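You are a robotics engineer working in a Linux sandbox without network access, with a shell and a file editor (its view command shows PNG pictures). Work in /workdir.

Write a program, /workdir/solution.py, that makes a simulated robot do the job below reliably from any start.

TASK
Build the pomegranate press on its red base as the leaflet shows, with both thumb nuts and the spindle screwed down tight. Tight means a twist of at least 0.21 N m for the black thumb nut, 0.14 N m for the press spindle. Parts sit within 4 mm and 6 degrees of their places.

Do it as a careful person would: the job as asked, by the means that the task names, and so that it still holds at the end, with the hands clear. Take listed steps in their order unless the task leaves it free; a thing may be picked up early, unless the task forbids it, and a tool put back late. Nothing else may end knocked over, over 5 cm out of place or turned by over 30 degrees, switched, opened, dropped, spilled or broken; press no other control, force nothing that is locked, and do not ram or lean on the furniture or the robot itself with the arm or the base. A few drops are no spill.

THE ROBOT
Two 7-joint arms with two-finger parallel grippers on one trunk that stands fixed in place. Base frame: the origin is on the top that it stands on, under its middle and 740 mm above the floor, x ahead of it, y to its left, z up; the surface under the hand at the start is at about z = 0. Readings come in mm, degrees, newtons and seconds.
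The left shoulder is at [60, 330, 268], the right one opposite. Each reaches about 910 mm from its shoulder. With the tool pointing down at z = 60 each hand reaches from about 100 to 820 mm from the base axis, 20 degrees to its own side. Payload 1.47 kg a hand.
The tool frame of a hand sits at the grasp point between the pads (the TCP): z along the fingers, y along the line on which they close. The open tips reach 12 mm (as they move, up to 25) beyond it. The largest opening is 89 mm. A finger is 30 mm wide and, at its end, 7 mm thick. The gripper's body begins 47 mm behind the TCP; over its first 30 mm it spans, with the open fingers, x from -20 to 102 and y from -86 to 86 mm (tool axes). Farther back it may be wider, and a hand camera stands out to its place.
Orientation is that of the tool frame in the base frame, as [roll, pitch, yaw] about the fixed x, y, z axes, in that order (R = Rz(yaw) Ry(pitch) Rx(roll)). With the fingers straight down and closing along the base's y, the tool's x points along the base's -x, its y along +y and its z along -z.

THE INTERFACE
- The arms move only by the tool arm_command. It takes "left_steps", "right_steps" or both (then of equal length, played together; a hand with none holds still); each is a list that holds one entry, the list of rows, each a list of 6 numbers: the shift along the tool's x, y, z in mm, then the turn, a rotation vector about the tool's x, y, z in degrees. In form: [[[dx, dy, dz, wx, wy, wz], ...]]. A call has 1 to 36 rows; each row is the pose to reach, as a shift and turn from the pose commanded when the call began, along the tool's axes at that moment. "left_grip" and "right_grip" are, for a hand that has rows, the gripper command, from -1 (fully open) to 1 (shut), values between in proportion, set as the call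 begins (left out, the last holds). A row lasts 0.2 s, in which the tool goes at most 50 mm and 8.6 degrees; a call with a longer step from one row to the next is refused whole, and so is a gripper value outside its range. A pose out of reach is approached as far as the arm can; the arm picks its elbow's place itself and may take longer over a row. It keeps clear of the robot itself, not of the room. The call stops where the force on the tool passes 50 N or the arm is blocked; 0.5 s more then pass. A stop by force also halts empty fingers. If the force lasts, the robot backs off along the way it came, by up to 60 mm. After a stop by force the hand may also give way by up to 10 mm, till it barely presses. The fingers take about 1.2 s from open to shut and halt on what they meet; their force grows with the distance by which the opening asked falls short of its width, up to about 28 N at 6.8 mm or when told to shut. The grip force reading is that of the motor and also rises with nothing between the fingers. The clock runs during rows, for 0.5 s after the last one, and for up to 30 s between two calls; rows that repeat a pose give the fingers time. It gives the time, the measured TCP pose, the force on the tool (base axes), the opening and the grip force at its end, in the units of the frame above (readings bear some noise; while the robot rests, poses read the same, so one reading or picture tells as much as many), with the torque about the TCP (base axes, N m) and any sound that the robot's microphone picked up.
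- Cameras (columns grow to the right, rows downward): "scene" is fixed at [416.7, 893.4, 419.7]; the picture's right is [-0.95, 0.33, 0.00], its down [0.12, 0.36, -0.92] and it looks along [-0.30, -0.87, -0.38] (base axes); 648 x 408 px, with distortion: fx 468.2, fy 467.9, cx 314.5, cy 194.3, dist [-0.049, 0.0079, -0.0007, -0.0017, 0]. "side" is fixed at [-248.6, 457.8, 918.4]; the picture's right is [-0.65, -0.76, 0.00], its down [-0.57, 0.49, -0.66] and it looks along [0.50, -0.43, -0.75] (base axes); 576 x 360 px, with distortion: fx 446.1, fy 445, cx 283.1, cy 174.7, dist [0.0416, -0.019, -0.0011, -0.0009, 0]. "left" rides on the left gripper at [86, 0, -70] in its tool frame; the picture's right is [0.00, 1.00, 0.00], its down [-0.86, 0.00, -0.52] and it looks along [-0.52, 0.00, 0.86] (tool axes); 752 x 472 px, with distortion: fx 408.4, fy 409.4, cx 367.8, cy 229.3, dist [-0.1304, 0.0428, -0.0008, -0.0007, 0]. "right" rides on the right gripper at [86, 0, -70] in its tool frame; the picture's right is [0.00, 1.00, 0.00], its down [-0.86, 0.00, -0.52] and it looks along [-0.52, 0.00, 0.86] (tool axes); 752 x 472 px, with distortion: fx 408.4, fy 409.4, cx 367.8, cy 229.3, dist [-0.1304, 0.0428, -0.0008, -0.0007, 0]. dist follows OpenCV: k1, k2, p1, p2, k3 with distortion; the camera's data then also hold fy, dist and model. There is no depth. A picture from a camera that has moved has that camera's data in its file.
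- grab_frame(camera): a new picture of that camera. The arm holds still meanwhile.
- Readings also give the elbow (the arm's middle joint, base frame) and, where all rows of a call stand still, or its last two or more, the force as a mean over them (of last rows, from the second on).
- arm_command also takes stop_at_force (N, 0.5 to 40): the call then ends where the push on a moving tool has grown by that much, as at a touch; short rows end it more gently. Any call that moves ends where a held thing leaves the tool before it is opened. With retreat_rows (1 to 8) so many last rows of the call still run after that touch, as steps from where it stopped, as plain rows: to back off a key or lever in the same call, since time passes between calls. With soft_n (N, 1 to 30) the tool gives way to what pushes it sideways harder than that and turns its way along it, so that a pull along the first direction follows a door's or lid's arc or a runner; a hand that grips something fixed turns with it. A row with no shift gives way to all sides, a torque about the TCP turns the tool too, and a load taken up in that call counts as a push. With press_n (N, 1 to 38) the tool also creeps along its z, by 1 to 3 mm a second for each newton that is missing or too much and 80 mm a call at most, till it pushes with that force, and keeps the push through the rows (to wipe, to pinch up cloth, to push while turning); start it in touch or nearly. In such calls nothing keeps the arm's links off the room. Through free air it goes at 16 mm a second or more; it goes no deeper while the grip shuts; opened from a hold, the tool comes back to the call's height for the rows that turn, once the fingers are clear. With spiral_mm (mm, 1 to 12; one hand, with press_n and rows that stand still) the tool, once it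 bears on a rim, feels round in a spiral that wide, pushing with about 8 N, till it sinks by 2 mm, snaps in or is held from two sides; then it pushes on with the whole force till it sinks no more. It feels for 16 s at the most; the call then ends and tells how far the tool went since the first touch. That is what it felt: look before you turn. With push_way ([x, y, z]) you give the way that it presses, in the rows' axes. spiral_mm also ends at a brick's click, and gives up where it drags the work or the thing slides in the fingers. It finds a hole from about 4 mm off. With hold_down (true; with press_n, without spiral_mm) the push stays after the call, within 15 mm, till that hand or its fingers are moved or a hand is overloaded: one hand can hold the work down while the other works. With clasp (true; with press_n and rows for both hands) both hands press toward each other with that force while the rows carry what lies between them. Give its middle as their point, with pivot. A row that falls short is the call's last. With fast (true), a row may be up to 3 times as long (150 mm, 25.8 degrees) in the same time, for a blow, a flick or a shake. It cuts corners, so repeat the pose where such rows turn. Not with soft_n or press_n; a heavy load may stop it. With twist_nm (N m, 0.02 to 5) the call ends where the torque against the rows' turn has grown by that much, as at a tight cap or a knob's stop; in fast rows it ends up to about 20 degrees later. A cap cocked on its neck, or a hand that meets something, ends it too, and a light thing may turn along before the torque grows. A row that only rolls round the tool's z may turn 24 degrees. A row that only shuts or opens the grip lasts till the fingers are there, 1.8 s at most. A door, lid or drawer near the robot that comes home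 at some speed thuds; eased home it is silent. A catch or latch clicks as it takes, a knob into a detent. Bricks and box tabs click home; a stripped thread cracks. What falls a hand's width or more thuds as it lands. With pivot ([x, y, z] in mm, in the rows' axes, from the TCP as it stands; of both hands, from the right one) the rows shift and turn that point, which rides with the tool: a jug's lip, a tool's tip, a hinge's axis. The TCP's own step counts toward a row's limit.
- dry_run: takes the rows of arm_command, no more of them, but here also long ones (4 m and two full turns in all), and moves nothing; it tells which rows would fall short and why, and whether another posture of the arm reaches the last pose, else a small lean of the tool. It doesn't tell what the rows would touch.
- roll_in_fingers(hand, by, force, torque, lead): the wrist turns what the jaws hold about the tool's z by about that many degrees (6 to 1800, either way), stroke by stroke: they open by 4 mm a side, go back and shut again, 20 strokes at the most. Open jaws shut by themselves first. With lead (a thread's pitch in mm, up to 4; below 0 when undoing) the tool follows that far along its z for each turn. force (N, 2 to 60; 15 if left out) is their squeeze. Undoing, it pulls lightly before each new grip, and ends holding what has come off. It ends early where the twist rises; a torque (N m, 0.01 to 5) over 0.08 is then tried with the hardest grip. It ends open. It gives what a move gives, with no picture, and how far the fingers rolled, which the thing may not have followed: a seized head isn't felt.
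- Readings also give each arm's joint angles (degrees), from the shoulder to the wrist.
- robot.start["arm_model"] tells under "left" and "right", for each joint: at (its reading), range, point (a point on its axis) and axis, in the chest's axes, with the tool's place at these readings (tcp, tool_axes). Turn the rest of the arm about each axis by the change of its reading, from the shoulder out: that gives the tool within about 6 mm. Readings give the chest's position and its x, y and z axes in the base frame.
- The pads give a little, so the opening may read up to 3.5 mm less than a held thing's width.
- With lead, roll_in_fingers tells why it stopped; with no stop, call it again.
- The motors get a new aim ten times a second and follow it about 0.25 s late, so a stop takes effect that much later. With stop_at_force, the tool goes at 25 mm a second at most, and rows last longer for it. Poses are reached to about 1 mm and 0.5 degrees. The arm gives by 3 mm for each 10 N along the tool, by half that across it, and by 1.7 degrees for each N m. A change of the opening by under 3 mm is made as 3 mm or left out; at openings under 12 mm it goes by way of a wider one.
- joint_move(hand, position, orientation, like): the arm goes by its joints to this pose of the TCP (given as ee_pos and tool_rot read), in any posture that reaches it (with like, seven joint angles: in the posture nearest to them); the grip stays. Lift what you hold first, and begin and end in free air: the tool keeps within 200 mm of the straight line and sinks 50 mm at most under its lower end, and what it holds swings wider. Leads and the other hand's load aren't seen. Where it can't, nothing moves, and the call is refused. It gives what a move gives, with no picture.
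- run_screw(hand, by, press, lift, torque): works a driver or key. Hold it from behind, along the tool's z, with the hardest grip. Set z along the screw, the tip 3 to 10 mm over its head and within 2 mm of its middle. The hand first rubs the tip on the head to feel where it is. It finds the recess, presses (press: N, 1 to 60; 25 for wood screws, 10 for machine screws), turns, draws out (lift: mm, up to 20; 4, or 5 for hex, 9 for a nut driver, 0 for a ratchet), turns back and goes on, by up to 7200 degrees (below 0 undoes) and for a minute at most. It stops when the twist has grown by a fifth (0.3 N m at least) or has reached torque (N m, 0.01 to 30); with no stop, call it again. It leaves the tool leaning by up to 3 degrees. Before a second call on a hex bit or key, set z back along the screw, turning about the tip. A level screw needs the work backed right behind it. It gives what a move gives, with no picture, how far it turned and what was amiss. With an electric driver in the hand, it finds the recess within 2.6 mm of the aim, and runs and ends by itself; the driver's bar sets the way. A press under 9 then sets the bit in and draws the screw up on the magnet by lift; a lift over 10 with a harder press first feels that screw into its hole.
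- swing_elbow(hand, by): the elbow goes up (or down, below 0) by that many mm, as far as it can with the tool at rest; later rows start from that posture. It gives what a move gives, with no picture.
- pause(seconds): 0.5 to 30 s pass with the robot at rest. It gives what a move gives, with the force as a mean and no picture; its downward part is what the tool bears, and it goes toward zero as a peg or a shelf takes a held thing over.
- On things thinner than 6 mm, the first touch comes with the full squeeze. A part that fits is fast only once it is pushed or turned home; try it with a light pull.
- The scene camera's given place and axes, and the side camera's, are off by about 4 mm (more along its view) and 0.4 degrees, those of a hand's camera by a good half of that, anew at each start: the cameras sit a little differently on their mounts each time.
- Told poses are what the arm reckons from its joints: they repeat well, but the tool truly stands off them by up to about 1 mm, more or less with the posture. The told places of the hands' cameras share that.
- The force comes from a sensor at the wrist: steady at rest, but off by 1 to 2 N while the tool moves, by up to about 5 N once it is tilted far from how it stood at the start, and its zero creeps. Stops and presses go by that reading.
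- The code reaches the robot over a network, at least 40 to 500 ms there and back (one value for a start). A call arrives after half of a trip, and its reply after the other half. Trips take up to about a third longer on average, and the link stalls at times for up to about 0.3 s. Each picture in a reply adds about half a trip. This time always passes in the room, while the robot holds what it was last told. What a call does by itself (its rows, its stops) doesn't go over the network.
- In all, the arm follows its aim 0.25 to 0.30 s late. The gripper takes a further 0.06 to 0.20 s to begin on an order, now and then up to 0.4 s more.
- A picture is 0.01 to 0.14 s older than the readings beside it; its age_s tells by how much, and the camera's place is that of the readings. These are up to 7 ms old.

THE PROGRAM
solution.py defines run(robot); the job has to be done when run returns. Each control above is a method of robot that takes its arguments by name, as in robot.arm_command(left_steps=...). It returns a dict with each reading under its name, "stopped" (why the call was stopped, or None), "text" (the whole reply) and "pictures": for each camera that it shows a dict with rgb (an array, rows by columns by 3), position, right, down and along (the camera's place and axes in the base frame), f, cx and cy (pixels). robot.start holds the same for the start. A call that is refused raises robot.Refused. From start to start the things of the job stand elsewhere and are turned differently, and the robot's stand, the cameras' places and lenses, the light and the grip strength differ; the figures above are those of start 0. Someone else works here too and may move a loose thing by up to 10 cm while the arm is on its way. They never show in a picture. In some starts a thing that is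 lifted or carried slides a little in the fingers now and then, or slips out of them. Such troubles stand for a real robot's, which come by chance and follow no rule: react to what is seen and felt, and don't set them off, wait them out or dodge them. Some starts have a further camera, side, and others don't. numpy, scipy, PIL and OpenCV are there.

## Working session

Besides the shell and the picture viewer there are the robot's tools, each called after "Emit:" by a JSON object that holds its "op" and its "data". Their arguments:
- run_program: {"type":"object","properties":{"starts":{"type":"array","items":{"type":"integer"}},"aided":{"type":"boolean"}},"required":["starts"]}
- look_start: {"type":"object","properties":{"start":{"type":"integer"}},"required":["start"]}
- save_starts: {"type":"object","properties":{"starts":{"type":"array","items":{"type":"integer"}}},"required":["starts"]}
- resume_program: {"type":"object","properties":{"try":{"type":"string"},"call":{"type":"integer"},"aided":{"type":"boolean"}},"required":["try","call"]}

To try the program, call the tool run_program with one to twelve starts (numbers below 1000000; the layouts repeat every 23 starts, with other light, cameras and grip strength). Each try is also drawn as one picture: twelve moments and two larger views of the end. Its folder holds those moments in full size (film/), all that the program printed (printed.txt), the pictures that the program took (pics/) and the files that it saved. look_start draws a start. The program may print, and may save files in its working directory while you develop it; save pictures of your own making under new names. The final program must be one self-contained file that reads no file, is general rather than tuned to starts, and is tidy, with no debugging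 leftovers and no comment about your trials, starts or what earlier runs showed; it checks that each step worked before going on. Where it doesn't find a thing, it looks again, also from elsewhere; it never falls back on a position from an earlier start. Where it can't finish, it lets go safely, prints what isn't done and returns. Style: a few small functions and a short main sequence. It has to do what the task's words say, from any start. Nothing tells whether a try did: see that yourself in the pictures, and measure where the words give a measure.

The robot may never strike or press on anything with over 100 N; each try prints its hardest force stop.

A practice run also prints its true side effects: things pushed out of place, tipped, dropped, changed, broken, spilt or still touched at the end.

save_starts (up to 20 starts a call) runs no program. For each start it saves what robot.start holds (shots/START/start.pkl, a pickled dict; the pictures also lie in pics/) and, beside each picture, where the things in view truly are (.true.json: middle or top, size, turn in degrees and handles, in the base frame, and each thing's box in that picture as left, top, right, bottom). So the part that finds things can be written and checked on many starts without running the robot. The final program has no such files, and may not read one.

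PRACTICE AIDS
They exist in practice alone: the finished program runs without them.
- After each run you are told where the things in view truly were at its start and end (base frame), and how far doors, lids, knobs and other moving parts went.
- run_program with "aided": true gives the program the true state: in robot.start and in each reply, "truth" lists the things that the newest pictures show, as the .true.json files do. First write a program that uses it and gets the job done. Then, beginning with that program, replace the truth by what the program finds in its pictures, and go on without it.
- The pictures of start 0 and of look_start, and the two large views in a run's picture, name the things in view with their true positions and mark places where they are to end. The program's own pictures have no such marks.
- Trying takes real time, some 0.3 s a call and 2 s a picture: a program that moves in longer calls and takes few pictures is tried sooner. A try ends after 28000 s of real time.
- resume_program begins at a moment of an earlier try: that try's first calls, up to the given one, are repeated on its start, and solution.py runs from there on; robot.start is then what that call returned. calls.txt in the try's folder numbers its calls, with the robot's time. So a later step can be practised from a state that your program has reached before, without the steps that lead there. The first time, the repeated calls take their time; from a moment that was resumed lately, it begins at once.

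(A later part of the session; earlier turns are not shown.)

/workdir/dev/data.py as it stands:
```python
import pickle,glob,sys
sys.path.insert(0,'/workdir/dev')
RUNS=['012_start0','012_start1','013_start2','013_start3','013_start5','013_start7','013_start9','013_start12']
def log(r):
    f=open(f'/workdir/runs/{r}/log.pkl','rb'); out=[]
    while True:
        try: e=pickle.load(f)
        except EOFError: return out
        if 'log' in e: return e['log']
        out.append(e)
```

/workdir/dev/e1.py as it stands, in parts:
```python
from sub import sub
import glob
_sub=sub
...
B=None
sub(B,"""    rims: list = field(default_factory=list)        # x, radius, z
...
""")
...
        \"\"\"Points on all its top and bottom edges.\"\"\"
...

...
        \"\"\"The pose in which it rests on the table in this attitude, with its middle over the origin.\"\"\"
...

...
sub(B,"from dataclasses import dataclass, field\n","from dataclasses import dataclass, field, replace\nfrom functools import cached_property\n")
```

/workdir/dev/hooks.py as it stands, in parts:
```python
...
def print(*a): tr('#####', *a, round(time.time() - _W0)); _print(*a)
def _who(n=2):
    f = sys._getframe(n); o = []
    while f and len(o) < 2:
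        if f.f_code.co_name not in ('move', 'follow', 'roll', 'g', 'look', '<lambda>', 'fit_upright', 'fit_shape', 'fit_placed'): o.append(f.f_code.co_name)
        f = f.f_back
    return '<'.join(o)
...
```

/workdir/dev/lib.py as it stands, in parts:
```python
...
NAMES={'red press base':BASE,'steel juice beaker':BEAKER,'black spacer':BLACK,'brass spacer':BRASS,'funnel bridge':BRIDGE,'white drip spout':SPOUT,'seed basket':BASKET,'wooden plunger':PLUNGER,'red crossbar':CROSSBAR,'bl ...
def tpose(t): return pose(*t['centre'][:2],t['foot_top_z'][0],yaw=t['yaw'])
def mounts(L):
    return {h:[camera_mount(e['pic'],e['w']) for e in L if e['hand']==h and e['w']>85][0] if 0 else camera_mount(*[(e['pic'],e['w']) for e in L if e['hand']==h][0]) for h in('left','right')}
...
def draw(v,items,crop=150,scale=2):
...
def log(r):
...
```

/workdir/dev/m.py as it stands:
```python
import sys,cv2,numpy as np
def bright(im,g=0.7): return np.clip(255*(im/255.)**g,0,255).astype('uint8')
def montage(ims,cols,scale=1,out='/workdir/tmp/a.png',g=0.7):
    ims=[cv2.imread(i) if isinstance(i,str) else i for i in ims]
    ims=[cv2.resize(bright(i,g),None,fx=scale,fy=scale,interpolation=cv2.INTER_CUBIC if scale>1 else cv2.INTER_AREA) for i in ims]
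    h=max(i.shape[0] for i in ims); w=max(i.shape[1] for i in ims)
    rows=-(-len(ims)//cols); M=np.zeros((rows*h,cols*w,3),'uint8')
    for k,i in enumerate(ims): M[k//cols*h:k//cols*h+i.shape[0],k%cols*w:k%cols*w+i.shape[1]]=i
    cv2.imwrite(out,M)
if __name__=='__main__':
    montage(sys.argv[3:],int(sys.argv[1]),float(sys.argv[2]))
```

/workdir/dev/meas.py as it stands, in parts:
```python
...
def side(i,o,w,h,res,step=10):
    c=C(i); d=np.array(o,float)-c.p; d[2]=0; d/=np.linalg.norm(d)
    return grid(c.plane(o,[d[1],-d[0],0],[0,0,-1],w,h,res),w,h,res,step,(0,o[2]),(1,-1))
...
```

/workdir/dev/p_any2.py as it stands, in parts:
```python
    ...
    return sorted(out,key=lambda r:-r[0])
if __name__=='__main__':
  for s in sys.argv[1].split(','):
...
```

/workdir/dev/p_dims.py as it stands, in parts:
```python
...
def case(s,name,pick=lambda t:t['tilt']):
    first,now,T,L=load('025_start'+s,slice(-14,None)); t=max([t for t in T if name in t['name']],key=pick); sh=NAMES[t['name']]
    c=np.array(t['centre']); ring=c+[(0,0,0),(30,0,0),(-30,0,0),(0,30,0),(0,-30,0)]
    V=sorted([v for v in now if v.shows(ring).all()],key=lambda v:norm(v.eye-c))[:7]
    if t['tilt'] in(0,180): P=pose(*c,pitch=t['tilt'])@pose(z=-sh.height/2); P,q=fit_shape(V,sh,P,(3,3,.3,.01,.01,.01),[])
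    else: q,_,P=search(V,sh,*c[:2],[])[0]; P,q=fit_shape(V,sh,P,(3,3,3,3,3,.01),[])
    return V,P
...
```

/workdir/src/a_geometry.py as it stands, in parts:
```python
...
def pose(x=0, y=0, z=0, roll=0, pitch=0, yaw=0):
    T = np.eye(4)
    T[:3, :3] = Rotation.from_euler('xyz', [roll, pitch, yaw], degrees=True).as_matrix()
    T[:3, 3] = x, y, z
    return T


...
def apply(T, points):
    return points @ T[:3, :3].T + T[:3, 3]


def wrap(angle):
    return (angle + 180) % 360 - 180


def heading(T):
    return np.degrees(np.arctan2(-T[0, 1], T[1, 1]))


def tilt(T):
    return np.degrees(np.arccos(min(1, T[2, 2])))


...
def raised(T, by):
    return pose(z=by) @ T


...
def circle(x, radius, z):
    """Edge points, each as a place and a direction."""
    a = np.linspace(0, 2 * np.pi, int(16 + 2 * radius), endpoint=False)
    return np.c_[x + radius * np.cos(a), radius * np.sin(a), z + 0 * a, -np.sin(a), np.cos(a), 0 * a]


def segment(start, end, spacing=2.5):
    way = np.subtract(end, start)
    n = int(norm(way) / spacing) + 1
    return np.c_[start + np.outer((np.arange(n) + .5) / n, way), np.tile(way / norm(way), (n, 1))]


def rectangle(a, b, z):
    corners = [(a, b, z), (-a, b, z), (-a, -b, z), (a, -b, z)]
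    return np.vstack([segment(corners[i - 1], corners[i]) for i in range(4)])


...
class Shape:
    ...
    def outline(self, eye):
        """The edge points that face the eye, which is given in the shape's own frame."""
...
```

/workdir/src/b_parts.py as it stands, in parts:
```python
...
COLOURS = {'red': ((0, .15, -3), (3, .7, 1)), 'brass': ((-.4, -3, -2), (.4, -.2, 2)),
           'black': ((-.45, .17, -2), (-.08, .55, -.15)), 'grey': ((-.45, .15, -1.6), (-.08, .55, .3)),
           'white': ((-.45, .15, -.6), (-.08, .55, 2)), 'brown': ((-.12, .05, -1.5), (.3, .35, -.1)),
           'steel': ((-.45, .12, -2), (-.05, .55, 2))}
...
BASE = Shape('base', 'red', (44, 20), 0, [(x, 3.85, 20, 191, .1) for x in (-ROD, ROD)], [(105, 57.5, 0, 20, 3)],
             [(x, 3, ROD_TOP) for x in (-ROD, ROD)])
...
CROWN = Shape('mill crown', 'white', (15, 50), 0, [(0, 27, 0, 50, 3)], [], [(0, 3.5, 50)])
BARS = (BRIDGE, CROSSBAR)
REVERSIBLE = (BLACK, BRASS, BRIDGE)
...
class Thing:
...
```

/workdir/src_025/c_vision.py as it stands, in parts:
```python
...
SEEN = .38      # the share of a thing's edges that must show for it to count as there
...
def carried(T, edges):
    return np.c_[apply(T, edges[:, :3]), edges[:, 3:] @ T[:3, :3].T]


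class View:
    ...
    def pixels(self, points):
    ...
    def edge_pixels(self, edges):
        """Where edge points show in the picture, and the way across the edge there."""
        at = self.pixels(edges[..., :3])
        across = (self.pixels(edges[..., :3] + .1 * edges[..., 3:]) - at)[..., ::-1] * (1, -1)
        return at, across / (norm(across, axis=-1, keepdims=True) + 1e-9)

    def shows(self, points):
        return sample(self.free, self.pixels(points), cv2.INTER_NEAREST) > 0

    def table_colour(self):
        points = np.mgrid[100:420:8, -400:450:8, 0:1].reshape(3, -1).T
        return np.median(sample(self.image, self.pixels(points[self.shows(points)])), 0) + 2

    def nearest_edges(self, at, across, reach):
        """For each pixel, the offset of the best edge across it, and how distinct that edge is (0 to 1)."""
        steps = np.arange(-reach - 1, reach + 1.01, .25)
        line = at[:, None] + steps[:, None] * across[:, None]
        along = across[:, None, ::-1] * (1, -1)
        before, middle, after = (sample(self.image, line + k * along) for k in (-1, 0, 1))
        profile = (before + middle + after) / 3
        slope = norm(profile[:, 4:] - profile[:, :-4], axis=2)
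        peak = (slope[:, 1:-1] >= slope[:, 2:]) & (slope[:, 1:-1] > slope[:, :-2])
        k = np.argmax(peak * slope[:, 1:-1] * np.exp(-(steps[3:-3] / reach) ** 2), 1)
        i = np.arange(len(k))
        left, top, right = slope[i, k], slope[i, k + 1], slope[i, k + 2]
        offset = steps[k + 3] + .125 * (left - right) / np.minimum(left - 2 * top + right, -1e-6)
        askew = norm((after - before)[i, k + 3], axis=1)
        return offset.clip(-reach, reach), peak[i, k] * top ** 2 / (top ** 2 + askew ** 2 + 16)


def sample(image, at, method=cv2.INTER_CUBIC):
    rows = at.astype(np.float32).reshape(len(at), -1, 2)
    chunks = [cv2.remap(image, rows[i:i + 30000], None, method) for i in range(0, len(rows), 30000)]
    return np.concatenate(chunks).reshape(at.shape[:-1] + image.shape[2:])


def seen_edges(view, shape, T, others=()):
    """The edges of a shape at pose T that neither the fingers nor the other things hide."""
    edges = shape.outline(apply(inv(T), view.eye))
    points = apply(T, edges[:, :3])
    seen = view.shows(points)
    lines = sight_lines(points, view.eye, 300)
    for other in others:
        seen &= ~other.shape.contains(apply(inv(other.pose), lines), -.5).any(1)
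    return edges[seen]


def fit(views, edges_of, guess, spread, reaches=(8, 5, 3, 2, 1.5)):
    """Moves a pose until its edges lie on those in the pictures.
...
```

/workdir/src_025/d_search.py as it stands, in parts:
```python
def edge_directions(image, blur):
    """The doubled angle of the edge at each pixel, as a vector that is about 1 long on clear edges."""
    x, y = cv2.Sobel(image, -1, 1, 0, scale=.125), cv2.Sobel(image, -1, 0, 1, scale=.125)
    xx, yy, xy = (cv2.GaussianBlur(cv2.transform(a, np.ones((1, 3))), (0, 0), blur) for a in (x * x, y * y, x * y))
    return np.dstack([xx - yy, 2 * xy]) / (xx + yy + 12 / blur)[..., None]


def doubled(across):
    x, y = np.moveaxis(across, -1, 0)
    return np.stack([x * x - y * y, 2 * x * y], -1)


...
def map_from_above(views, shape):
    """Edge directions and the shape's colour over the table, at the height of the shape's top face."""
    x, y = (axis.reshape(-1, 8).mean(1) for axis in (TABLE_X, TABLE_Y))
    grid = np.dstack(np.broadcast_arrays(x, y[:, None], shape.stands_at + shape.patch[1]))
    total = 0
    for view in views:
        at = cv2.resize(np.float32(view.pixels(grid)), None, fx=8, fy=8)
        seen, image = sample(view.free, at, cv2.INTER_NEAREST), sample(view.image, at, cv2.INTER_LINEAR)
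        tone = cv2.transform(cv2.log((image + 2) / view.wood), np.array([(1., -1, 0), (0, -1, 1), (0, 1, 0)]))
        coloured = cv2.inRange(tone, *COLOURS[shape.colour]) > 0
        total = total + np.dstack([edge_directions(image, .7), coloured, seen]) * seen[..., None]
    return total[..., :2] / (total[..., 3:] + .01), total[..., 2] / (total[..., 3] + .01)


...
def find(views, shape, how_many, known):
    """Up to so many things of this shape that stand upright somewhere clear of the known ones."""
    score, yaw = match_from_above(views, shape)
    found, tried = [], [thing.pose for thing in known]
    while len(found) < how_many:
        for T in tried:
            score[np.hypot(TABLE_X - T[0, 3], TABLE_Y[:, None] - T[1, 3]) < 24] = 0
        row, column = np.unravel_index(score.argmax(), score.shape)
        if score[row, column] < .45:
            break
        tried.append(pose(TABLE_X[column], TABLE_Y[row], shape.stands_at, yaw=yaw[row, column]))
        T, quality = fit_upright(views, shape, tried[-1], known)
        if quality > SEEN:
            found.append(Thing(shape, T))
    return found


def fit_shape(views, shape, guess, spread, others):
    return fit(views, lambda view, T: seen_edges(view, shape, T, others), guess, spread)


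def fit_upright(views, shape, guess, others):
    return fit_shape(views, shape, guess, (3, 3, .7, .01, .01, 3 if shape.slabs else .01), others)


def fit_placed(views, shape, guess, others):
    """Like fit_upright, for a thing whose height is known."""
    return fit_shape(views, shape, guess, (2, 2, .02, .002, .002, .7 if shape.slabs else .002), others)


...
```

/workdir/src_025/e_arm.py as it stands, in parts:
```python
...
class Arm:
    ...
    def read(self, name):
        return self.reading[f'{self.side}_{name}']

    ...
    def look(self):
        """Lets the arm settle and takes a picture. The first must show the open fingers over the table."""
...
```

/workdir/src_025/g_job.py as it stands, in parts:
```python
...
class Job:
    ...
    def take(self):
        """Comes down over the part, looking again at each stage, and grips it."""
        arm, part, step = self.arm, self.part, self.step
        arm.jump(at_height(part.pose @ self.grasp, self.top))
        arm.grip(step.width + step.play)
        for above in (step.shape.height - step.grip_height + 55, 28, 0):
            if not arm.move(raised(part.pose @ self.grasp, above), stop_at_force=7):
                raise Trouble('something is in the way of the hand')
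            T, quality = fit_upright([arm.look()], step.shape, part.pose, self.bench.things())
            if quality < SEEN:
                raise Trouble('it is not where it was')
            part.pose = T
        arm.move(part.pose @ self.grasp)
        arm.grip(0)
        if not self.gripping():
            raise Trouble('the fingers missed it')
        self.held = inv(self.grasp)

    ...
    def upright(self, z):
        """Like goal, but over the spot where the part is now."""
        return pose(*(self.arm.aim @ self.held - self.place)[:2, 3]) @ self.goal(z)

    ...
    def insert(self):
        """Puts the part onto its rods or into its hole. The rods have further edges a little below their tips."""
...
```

```bash
cd /workdir && diff -r src src_025 && echo same && grep -n "^class \|^COLOURS\|^BEAKER" src/a_geometry.py src/b_parts.py && python3 - <<'EOF'
s=open('/workdir/dev/e1.py').read()
s=s.replace("B='src/b_parts.py'","""import glob
_sub=sub
def sub(_,a,b):
    ps=[p for p in sorted(glob.glob('/workdir/src/*.py')) if a in open(p).read()]
    assert len(ps)==1,(ps,a); _sub(ps[0][9:],a,b)
B=None""")
i=s.index('sub(B,"""def clearance')
s=s[:i]+'''sub(B,"""    def contains(self, points, skin=.2):""","""    @cached_property
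    def corners(self):
        \\"\\"\\"Points on all its top and bottom edges.\\"\\"\\"
        edges = [circle(x, radius, z) for x, radius, *ends, _ in self.cylinders for z in ends]
        return np.vstack(edges + [rectangle(a, b, z) for a, b, *ends, _ in self.slabs for z in ends])[:, :3]

    def lying(self, attitude):
        \\"\\"\\"The pose in which it rests on the table in this attitude, with its middle over the origin.\\"\\"\\"
        T = attitude @ pose(z=-self.height / 2)
        return raised(T, -apply(T, self.corners)[:, 2].min())

    def contains(self, points, skin=.2):""")
sub(B,"from dataclasses import dataclass, field\\n","from dataclasses import dataclass, field, replace\\nfrom functools import cached_property\\n")
'''
open('/workdir/dev/e1.py','w').write(s)
EOF
cat > dev/sub.py <<'EOF'
import glob
def sub(p,a,b):
    p='/workdir/'+p; s=open(p).read(); assert s.count(a)==1,(p,a,s.count(a)); open(p,'w').write(s.replace(a,b))
def rep(a,b):
    ps=[p for p in sorted(glob.glob('/workdir/src/*.py')) if a in open(p).read()]
    assert len(ps)==1,(ps,a); sub(ps[0][9:],a,b)
EOF
PYTHONPATH=dev python3 dev/e1.py && diff -r src_025 src | grep -c '^[<>]'
```

```text
same
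src/a_geometry.py:16:class Trouble(Exception):
src/a_geometry.py:125:class Shape:
src/b_parts.py:4:COLOURS = {'red': ((0, .15, -3), (3, .7, 1)), 'brass': ((-.4, -3, -2), (.4, -.2, 2)),
src/b_parts.py:12:BEAKER = Shape('juice beaker', 'grey', (15, 52), 0, [(0, 27.9, 1.6, 52, 0)], [], [(0, 26.4, 52)])
src/b_parts.py:30:class Thing:
src/b_parts.py:36:class Step:
46
```

```bash
cd /workdir && cat > dev/e2.py <<'EOF'
from sub import rep
rep('''    def nearest_edges(self, at, across, reach):''','''    def tones(self, image):
        """Redness, blueness and lightness of colours from this picture."""
        return cv2.transform(cv2.log((image + 2) / self.wood), np.array([(1., -1, 0), (0, -1, 1), (0, 1, 0)]))

    def tones_at(self, points, hiding=()):
        """The tones where these points show; NaN where they are out of view or one of the things shows."""
        at, free = self.pixels(points), self.free.copy()
        for thing in hiding:
            cv2.fillConvexPoly(free, cv2.convexHull(self.pixels(apply(thing.pose, thing.shape.corners)).astype(int)), 0)
        tones = self.tones(sample(cv2.GaussianBlur(self.image, (0, 0), 2), at, cv2.INTER_LINEAR))
        return np.where(sample(free, at, cv2.INTER_NEAREST)[..., None], tones, np.nan)

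    def nearest_edges(self, at, across, reach):''')
rep('''def seen_edges(view, shape, T, others=()):''','''def has_colour(tones, colour):
    low, high = COLOURS[colour]
    return ((low <= tones) & (tones <= high)).all(-1)


def seen_edges(view, shape, T, others=()):''')
rep('''        tone = cv2.transform(cv2.log((image + 2) / view.wood), np.array([(1., -1, 0), (0, -1, 1), (0, 1, 0)]))
        coloured = cv2.inRange(tone, *COLOURS[shape.colour]) > 0
''','''        coloured = has_colour(view.tones(image), shape.colour)
''')
rep('''        T, quality = fit_upright(views, shape, tried[-1], known)''','''        T, quality = fit_resting(views, shape, tried[-1], known)''')
rep('''def fit_shape(views, shape, guess, spread, others):
    return fit(views, lambda view, T: seen_edges(view, shape, T, others), guess, spread)


def fit_upright(views, shape, guess, others):
    return fit_shape(views, shape, guess, (3, 3, .7, .01, .01, 3 if shape.slabs else .01), others)


def fit_placed(views, shape, guess, others):
    """Like fit_upright, for a thing whose height is known."""
    return fit_shape(views, shape, guess, (2, 2, .02, .002, .002, .7 if shape.slabs else .002), others)
''','''def changed_spots(views, earlier, shape, known):
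    """The places that look different from earlier, those of the shape's colour first."""
    x, y = np.mgrid[30:560:5, -420:560:5]
    share = 0
    for z in 12, 35:
        grid = np.dstack(np.broadcast_arrays(x, y, z))
        before = np.array([np.zeros(grid.shape), *(view.tones_at(grid) for view in earlier)])
        now = np.array([view.tones_at(grid, known) for view in views])
        gaps = np.fmin.reduce(norm((now[:, None] - before) * (1, 1, .25), axis=4), 1)
        votes = (gaps > .13) * (.5 + .5 * has_colour(now, shape.sides or shape.colour))
        share = np.maximum(share, votes.sum(0) / (np.isfinite(gaps).sum(0) + .5))
    score = cv2.GaussianBlur(share ** 2, (0, 0), np.ptp(shape.corners, axis=0).max() / 25)
    while score.max() > .06:
        spot = x.flat[score.argmax()], y.flat[score.argmax()]
        score[np.hypot(x - spot[0], y - spot[1]) < 45] = 0
        yield pose(*spot)


def attitudes(shape):
    """Ways that a dropped part may lie, in groups that are tipped alike."""
    tips, yaws = ((0, 12, 24), range(0, 360, 6)) if shape in BARS else (range(0, 181, 15), range(0, 360, 15))
    for tip in tips:
        spins = range(0, 180, 45) if shape.slabs and tip % 180 else (0,)
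        yield [pose(pitch=tip, yaw=yaw) @ pose(yaw=spin) for spin in spins
               for yaw in (yaws if tip % 180 or shape.slabs else (0,))]


def likely_poses(views, shape, spot):
    """The poses near a spot in which the shape's outline matches the pictures best, two for each tilt."""
    shifts = np.mgrid[-27:28:3, -27:28:3, 0:21:10].reshape(3, -1).T
    middle = (*spot[:2, 3], 20)
    maps = [np.dstack([edge_directions(view.image, 2), has_colour(view.tones(view.image), shape.sides or shape.colour)])
            * view.free[..., None] for view in views]
    offsets = [(view.pixels(middle + shifts) - view.pixels(np.array(middle)))[:, None] for view in views]

    def match(attitude):
        T, score = pose(*spot[:2, 3]) @ shape.lying(attitude), 0
        for view, image, offset in zip(views, maps, offsets):
            edges = shape.outline(apply(inv(T), view.eye))
            at, across = view.edge_pixels(carried(T, edges[::len(edges) // 50 + 1]))
            on, within = (sample(image, offset + p, cv2.INTER_NEAREST) for p in (at, .75 * at + .25 * at.mean(0)))
            score += (on[..., :2] * doubled(across)).sum(2).mean(1) * (1 + within[..., 2].mean(1))
        return score.max(), pose(*shifts[score.argmax()]) @ T

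    return [T for group in attitudes(shape) for _, T in sorted(map(match, group), key=lambda m: -m[0])[:2]]


def fit_dropped(views, shape, spot, others):
    """The pose of a part that lies anyhow near a spot. In doubt, it lies flat or stands upright."""
    guesses = [spot, spot @ shape.flip, *likely_poses(views, shape, spot)]
    fits = [fit_shape(views, shape, T, (4, 4, 4, 6, 6, 6), others) for T in guesses]
    fits += [fit_resting(views, shape, T, others, 4) for T in guesses if round(tilt(T)) % 90 == 0]

    def merit(fitted):
        T, quality = fitted
        top = [view.tones_at(apply(T, circle(0, *shape.patch)[None, :, :3])) for view in views]
        wrong_way_up = tilt(T) < 30 and shape.sides and has_colour(np.array(top), shape.colour).mean() < .3
        return quality + .05 * (wrap(4 * tilt(T)) ** 2 < 1) + .03 * (tilt(T) < 30) - .2 * bool(wrong_way_up)

    T, quality = max(fits, key=merit)
    return T @ shape.flip if shape in REVERSIBLE and tilt(T) > 90 else T, quality


def fit_shape(views, shape, guess, spread, others):
    """Like fit, with the spread along level axes."""
    level = pose(*guess[:3, 3], yaw=heading(guess))
    local = inv(level) @ guess
    T, quality = fit(views, lambda view, T: carried(local, seen_edges(view, shape, T @ local, others)), level, spread)
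    return T @ local, quality


def fit_resting(views, shape, guess, others, depth=.7):
    """The pose of a thing that may have been shifted or turned, but not tipped."""
    return fit_shape(views, shape, guess, (3, 3, depth, .01, .01, 3 if shape.slabs or tilt(guess) > 1 else .01), others)


def fit_placed(views, shape, guess, others):
    """The pose of an upright thing whose height is known."""
    return fit_shape(views, shape, guess, (2, 2, .02, .002, .002, .7 if shape.slabs else .002), others)
''')
rep("fit_upright([arm.look()]","fit_resting([arm.look()]")
EOF
PYTHONPATH=dev python3 dev/e2.py && sed -i "s/'fit_upright'/'fit_resting'/" dev/hooks.py && cat > dev/t_any.py <<'EOF'
from lib import *
import time
def load(r,sel=slice(-14,-7)):
    L=log(r); M=mounts(L); wood={}
    def vw(e):
        v=view(e,M)
        if e['hand'] not in wood: wood[e['hand']]=v.table_colour()
        v.wood=wood[e['hand']]; return v
    first=[vw(e) for e in L[:7]]; now=[vw(e) for e in L[sel]]; T={}
    for e in L[sel]:
        for t in e['truth'] or []: T[(t['name'],tuple(np.round(np.array(t['centre'])/5)))]=t
    return first,now,[t for t in T.values() if t['name'] in NAMES],L
def blob(t):
    sh=NAMES[t['name']]
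    if t['tilt']==0: return Thing(sh,tpose(t))
    r=max(t['size'])/2+3; return Thing(Shape('x','red',(1,1),0,[(0,r,0,t['foot_top_z'][1],0)]),pose(*t['centre'][:2]))
if __name__=='__main__':
  for s in sys.argv[1].split(','):
    first,now,T,L=load('025_start'+s,slice(-14,None))
    base=find(first,BASE,1,[])
    for t in T:
        sh=NAMES[t['name']]; c=np.array(t['centre'])
        if sh in(BASE,CROWN) or c[2]<0 or c[0]<30 or (t['tilt']==0 and abs(t['foot_top_z'][0]-sh.stands_at)<2) : continue
        if len(sys.argv)>2 and not any(k in sh.name for k in sys.argv[2].split(',')): continue
        rest=[u for u in T if norm(np.array(u['centre'])-c)>6 and NAMES[u['name']] is not BASE and u['centre'][2]>0]
        known=[blob(u) for u in rest if u['tilt']==0 or norm(np.array(u['centre'])-c)>max(u['size'])/2+20]
        t0=time.time(); S=[p for _,p in zip(range(4),changed_spots(now[:7],first,sh,known))]; d=[norm(p[:2,3]-c[:2]) for p in S]+[999]; k=int(np.argmin(d))
        spot=S[k] if d[k]<45 else pose(c[0]+8,c[1]-8)
        ring=c+[(0,0,0),(25,0,0),(-25,0,0),(0,25,0),(0,-25,0)]
        V=sorted(now,key=lambda v:norm(v.eye[:2]-c[:2])-200*v.shows(ring).sum())[:5:2]
        P,q=fit_dropped(V,sh,spot,base+[u for u in known if u.shape.name!='x'])
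        print('%2s'%s,'%-13s'%sh.name,c.astype(int),'tilt',t['tilt'],'| spot',k,'d %.0f'%d[k],'| q %.2f err %.1f tilt %.0f |'%(q,norm(apply(P,np.array([0,0,sh.height/2]))-c),tilt(P)),'%.0fs'%(time.time()-t0),flush=True)
EOF
cd dev; (OMP_NUM_THREADS=1 python3 t_any.py 0,2,4,6,8 > ../tmp/any1.txt 2>&1 &) ; OMP_NUM_THREADS=1 timeout 570 python3 t_any.py 11,13,15,17,20,22 > ../tmp/any2.txt 2>&1; cat ../tmp/any1.txt ../tmp/any2.txt | sort -k2,3 | cut -c1-190
```

```text
                                                                         ~~~~~^^^^^^^^^
        ~~~~~~~~~~~^^^^^^^^^^^^^^^^^^^^^^^^^^^^^^^^^^^^^^^^^^^^^^^^^^^^^^^^
  File "/workdir/dev/t_any.py", line 31, in <module>
  File "/workdir/src/d_search.py", line 121, in fit_dropped
Traceback (most recent call last):
/workdir/src/a_geometry.py:58: RuntimeWarning: invalid value encountered in arccos
 0 black spacer  [240 144  30] tilt 90 | spot 0 d 5 | q 0.84 err 1.5 tilt 90 | 17s
11 black spacer  [ 398 -156   10] tilt 90 | spot 0 d 5 | q 0.80 err 1.1 tilt 90 | 15s
13 black spacer  [304 228  10] tilt 90 | spot 0 d 7 | q 0.90 err 1.9 tilt 90 | 15s
15 black spacer  [ 106 -107   10] tilt 90 | spot 0 d 4 | q 0.87 err 0.5 tilt 90 | 15s
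17 black spacer  [ 429 -197   17] tilt 101 | spot 0 d 2 | q 0.88 err 1.2 tilt 79 | 11s
 0 brass spacer  [ 347 -173   13] tilt 82 | spot 0 d 3 | q 0.71 err 0.4 tilt 81 | 17s
11 brass spacer  [335 -51   7] tilt 90 | spot 0 d 6 | q 0.62 err 2.1 tilt 90 | 17s
13 brass spacer  [333  19   7] tilt 90 | spot 0 d 6 | q 0.60 err 5.0 tilt 90 | 17s
15 brass spacer  [ 387 -115    7] tilt 90 | spot 0 d 6 | q 0.44 err 8.0 tilt 90 | 16s
17 brass spacer  [381 -72   7] tilt 90 | spot 0 d 2 | q 0.75 err 0.9 tilt 90 | 11s
ValueError: cannot convert float NaN to integer
 0 crossbar      [259 250   7] tilt 0 | spot 2 d 15 | q 0.91 err 2.1 tilt 0 | 23s
 0 drip spout    [241  84  39] tilt 49 | spot 0 d 16 | q 0.77 err 1.0 tilt 48 | 26s
11 drip spout    [261 108  39] tilt 47 | spot 0 d 14 | q 0.75 err 0.8 tilt 47 | 28s
    P,q=fit_dropped(V,sh,spot,base+[u for u in known if u.shape.name!='x'])
 0 funnel bridge [246 433  13] tilt 175 | spot 0 d 11 | q 0.83 err 1.9 tilt 5 | 31s
11 funnel bridge [358 220  22] tilt 15 | spot 0 d 10 | q 0.83 err 0.3 tilt 15 | 34s
13 funnel bridge [367 124   5] tilt 180 | spot 0 d 7 | q 0.89 err 1.2 tilt 0 | 35s
17 funnel bridge [110 235   5] tilt 0 | spot 0 d 14 | q 0.82 err 1.4 tilt 0 | 27s
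 0 juice beaker  [ 216 -250   27] tilt 90 | spot 0 d 8 | q 0.67 err 1.5 tilt 90 | 19s
15 juice beaker  [241  68  50] tilt 10 | spot 0 d 18 | q 0.73 err 1.7 tilt 170 | 19s
17 juice beaker  [ 251 -111   28] tilt 90 | spot 0 d 9 | q 0.63 err 1.7 tilt 90 | 13s
  return np.degrees(np.arccos(min(1, T[2, 2])))
11 seed basket   [ 223 -247   26] tilt 90 | spot 0 d 9 | q 0.60 err 0.9 tilt 90 | 16s
13 seed basket   [251  87  45] tilt 0 | spot 3 d 14 | q 0.85 err 1.4 tilt 0 | 18s
13 spindle       [ 315 -315   19] tilt 94 | spot 0 d 25 | q 0.31 err 36.8 tilt 0 | 51s
15 spindle       [ 336 -225   21] tilt 77 | spot 0 d 20 | q 0.54 err 1.7 tilt 74 | 53s
11 spindle       [380  86  10] tilt 94 | spot 0 d 21 | q 0.42 err 29.9 tilt 0 | 62s
13 thumb nut     [330 195  15] tilt 90 | spot 0 d 32 | q 0.77 err 1.5 tilt 90 | 14s
15 thumb nut     [323 202   9] tilt 180 | spot 0 d 4 | q 0.74 err 0.7 tilt 180 | 14s
```

```bash
cd /workdir && pkill -f t_any.py; python3 - <<'EOF'
import sys; sys.path.insert(0,'/workdir/dev')
from sub import rep
rep("np.arccos(min(1, T[2, 2]))","np.arccos(T[2, 2].clip(-1, 1))")
EOF
cat > dev/t_any3.py <<'EOF'
from t_any import *
ims=[]
for a in sys.argv[1:]:
    s,name=a.split(':'); first,now,T,L=load('025_start'+s,slice(-14,None))
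    t=max([t for t in T if name in t['name']],key=lambda t:t['tilt']); sh=NAMES[t['name']]; c=np.array(t['centre'])
    ring=c+[(0,0,0),(25,0,0),(-25,0,0),(0,25,0),(0,-25,0)]
    V=sorted(now,key=lambda v:norm(v.eye[:2]-c[:2])-200*v.shows(ring).sum())[:5:2]
    R=[]
    for yaw in range(0,360,10):
      for spin in (0,90) if sh.slabs else (0,):
       for tip in {t['tilt'],180-t['tilt']}:
        R.append(fit_shape(V,sh,pose(*c,pitch=tip,yaw=yaw)@pose(z=-sh.height/2,yaw=spin),(4,4,4,6,6,6),[]))
    R.sort(key=lambda r:-r[1]); P,q=R[0]
    print(a,t['tilt'],[(round(q,2),round(tilt(P)),round(norm(apply(P,np.array([0,0,sh.height/2]))-c),1)) for P,q in R[:6]])
    ims+=[draw(v,[carried(P,seen_edges(v,sh,P))],55,4) for v in V]
montage(ims,6,.7)
EOF
cd dev && OMP_NUM_THREADS=1 timeout 500 python3 t_any3.py 11:spindle 13:spindle 15:beaker 15:brass
```

```text
11:spindle 94 [(np.float64(0.62), 92, np.float64(2.4)), (np.float64(0.61), 92, np.float64(2.3)), (np.float64(0.61), 92, np.float64(2.6)), (np.float64(0.61), 92, np.float64(2.4)), (np.float64(0.6), 93, np.float64(2.0)), (np.float64(0.6), 93, np.float64(2.0))]
13:spindle 94 [(np.float64(0.61), 93, np.float64(1.5)), (np.float64(0.6), 93, np.float64(1.4)), (np.float64(0.6), 93, np.float64(1.3)), (np.float64(0.6), 93, np.float64(1.3)), (np.float64(0.6), 93, np.float64(1.3)), (np.float64(0.6), 93, np.float64(1.4))]
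15:beaker 10 [(np.float64(0.75), 170, np.float64(1.7)), (np.float64(0.75), 170, np.float64(1.7)), (np.float64(0.75), 170, np.float64(1.7)), (np.float64(0.74), 170, np.float64(1.7)), (np.float64(0.74), 170, np.float64(1.7)), (np.float64(0.74), 170, np.float64(1.7))]
15:brass 90 [(np.float64(0.44), 95, np.float64(8.8)), (np.float64(0.43), 84, np.float64(2.9)), (np.float64(0.43), 83, np.float64(2.9)), (np.float64(0.42), 96, np.float64(2.9)), (np.float64(0.39), 88, np.float64(7.6)), (np.float64(0.39), 98, np.float64(3.1))]
```

View /workdir/tmp/a.png

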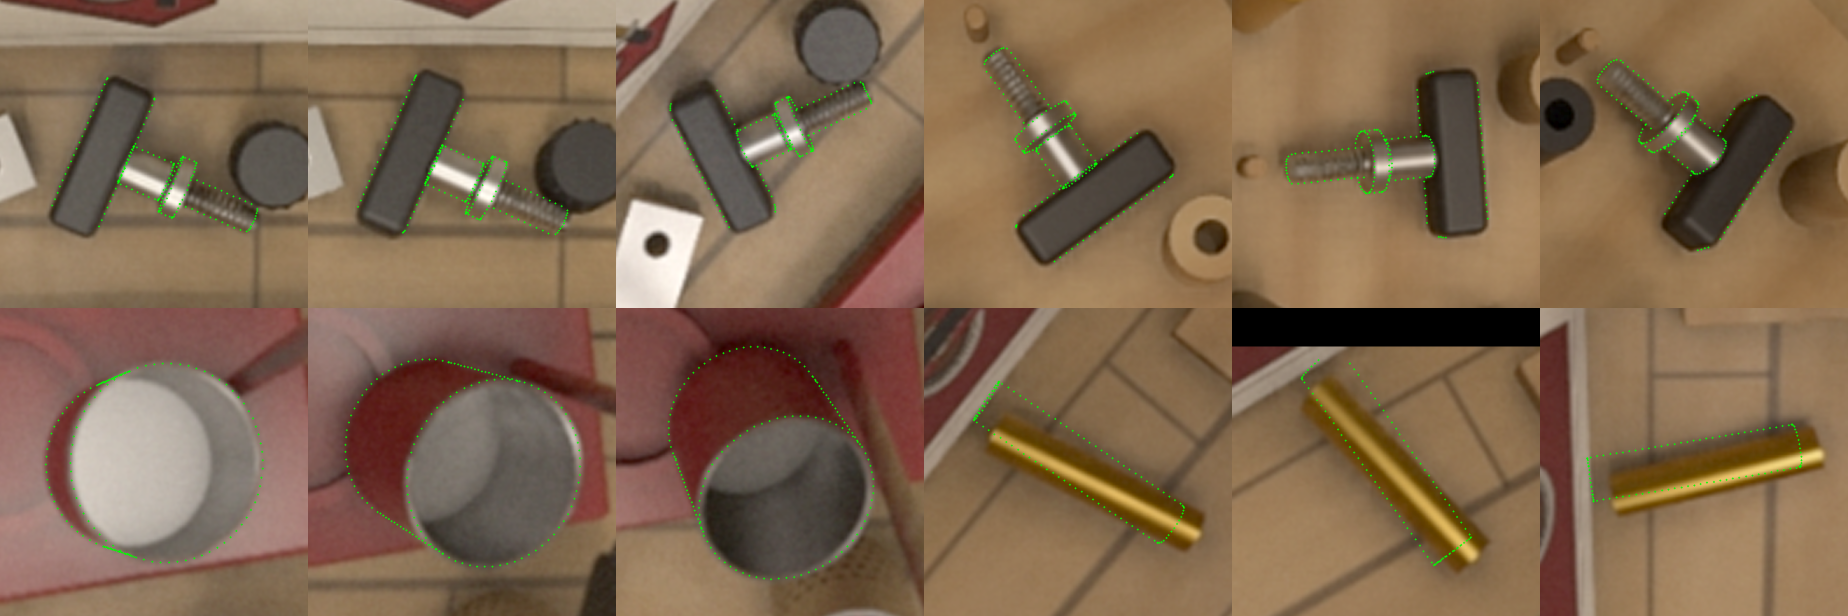

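```bash
cd /workdir && cat > dev/e3.py <<'EOF'
from sub import rep
rep('''        edges = np.vstack(edges)
        edges = edges[~self''','''            if abs(eye[2]) < norm(eye[:2]) / 2.5:
                edges += [segment((x, y, low + r), (x, y, high - r), 1.5) for x in (-a, a) for y in (r - b, b - r)]
        edges = np.vstack(edges)
        edges = edges[~self''')
rep("[(0, 13.1, 18), (0, 4.7, 0)])","[(0, 13.1, 18), (0, 13.8, 0), (0, 4.7, 0)])")
rep('''    tips, yaws = ((0, 12, 24), range(0, 360, 6)) if shape in BARS else (range(0, 181, 15), range(0, 360, 15))''',
'''    tips, yaws = ((0, 12, 24), range(0, 360, 6)) if shape in BARS else (range(0, 181, 15), range(0, 360, 12))''')
rep("np.mgrid[-27:28:3, -27:28:3, 0:21:10]","np.mgrid[-33:34:3, -33:34:3, 0:21:10]")
rep('''    fits = [fit_shape(views, shape, T, (4, 4, 4, 6, 6, 6), others) for T in guesses]
    fits += [fit_resting(views, shape, T, others, 4) for T in guesses if round(tilt(T)) % 90 == 0]
''','''    fits = [fit_shape(views, shape, T, (4, 4, 4, tip, tip, 6), others, (reach, 4, 3, 2, 2, 1.5))
            for T in guesses for tip in ((6, .01) if is_level(T) else (6,)) for reach in (3, 7)]
''')
rep('''        return quality + .05 * (wrap(4 * tilt(T)) ** 2 < 1) + .03 * (tilt(T) < 30) - .2 * bool(wrong_way_up)
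''','''        edges = sum(len(seen_edges(view, shape, T, others)) for view in views)
        return (quality - SEEN + .04 * is_level(T) - .2 * bool(wrong_way_up)) * edges
''')
rep('''def fit_shape(views, shape, guess, spread, others):''','''def fit_shape(views, shape, guess, spread, others, reaches=(8, 5, 3, 2, 1.5)):''')
rep('''    T, quality = fit(views, lambda view, T: carried(local, seen_edges(view, shape, T @ local, others)), level, spread)
''','''    T, quality = fit(views, lambda view, T: carried(local, seen_edges(view, shape, T @ local, others)), level, spread,
                     reaches)
''')
rep("def fit(views, edges_of, guess, spread, reaches=(8, 5, 3, 2, 1.5)):","def fit(views, edges_of, guess, spread, reaches):")
rep('''def fit_resting(views, shape, guess, others, depth=.7):''','''def fit_resting(views, shape, guess, others):''')
rep("(3, 3, depth, .01, .01,","(3, 3, .7, .01, .01,")
rep('''def direction(angle):''','''def is_level(T):
    """Whether a thing stands on one end or lies flat on its side."""
    return abs(wrap(4 * tilt(T))) < 2


def direction(angle):''')
rep("In doubt, it lies flat or stands upright.","In doubt, it is level.")
EOF
PYTHONPATH=dev python3 dev/e3.py; cd dev; (OMP_NUM_THREADS=1 python3 t_any.py 0,2,4,6,8,22 > ../tmp/any1.txt 2>&1 &) ; (OMP_NUM_THREADS=1 python3 t_any.py 11,13,15,17,20 > ../tmp/any2.txt 2>&1 &); sleep 5; echo started
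```

```text
started
```

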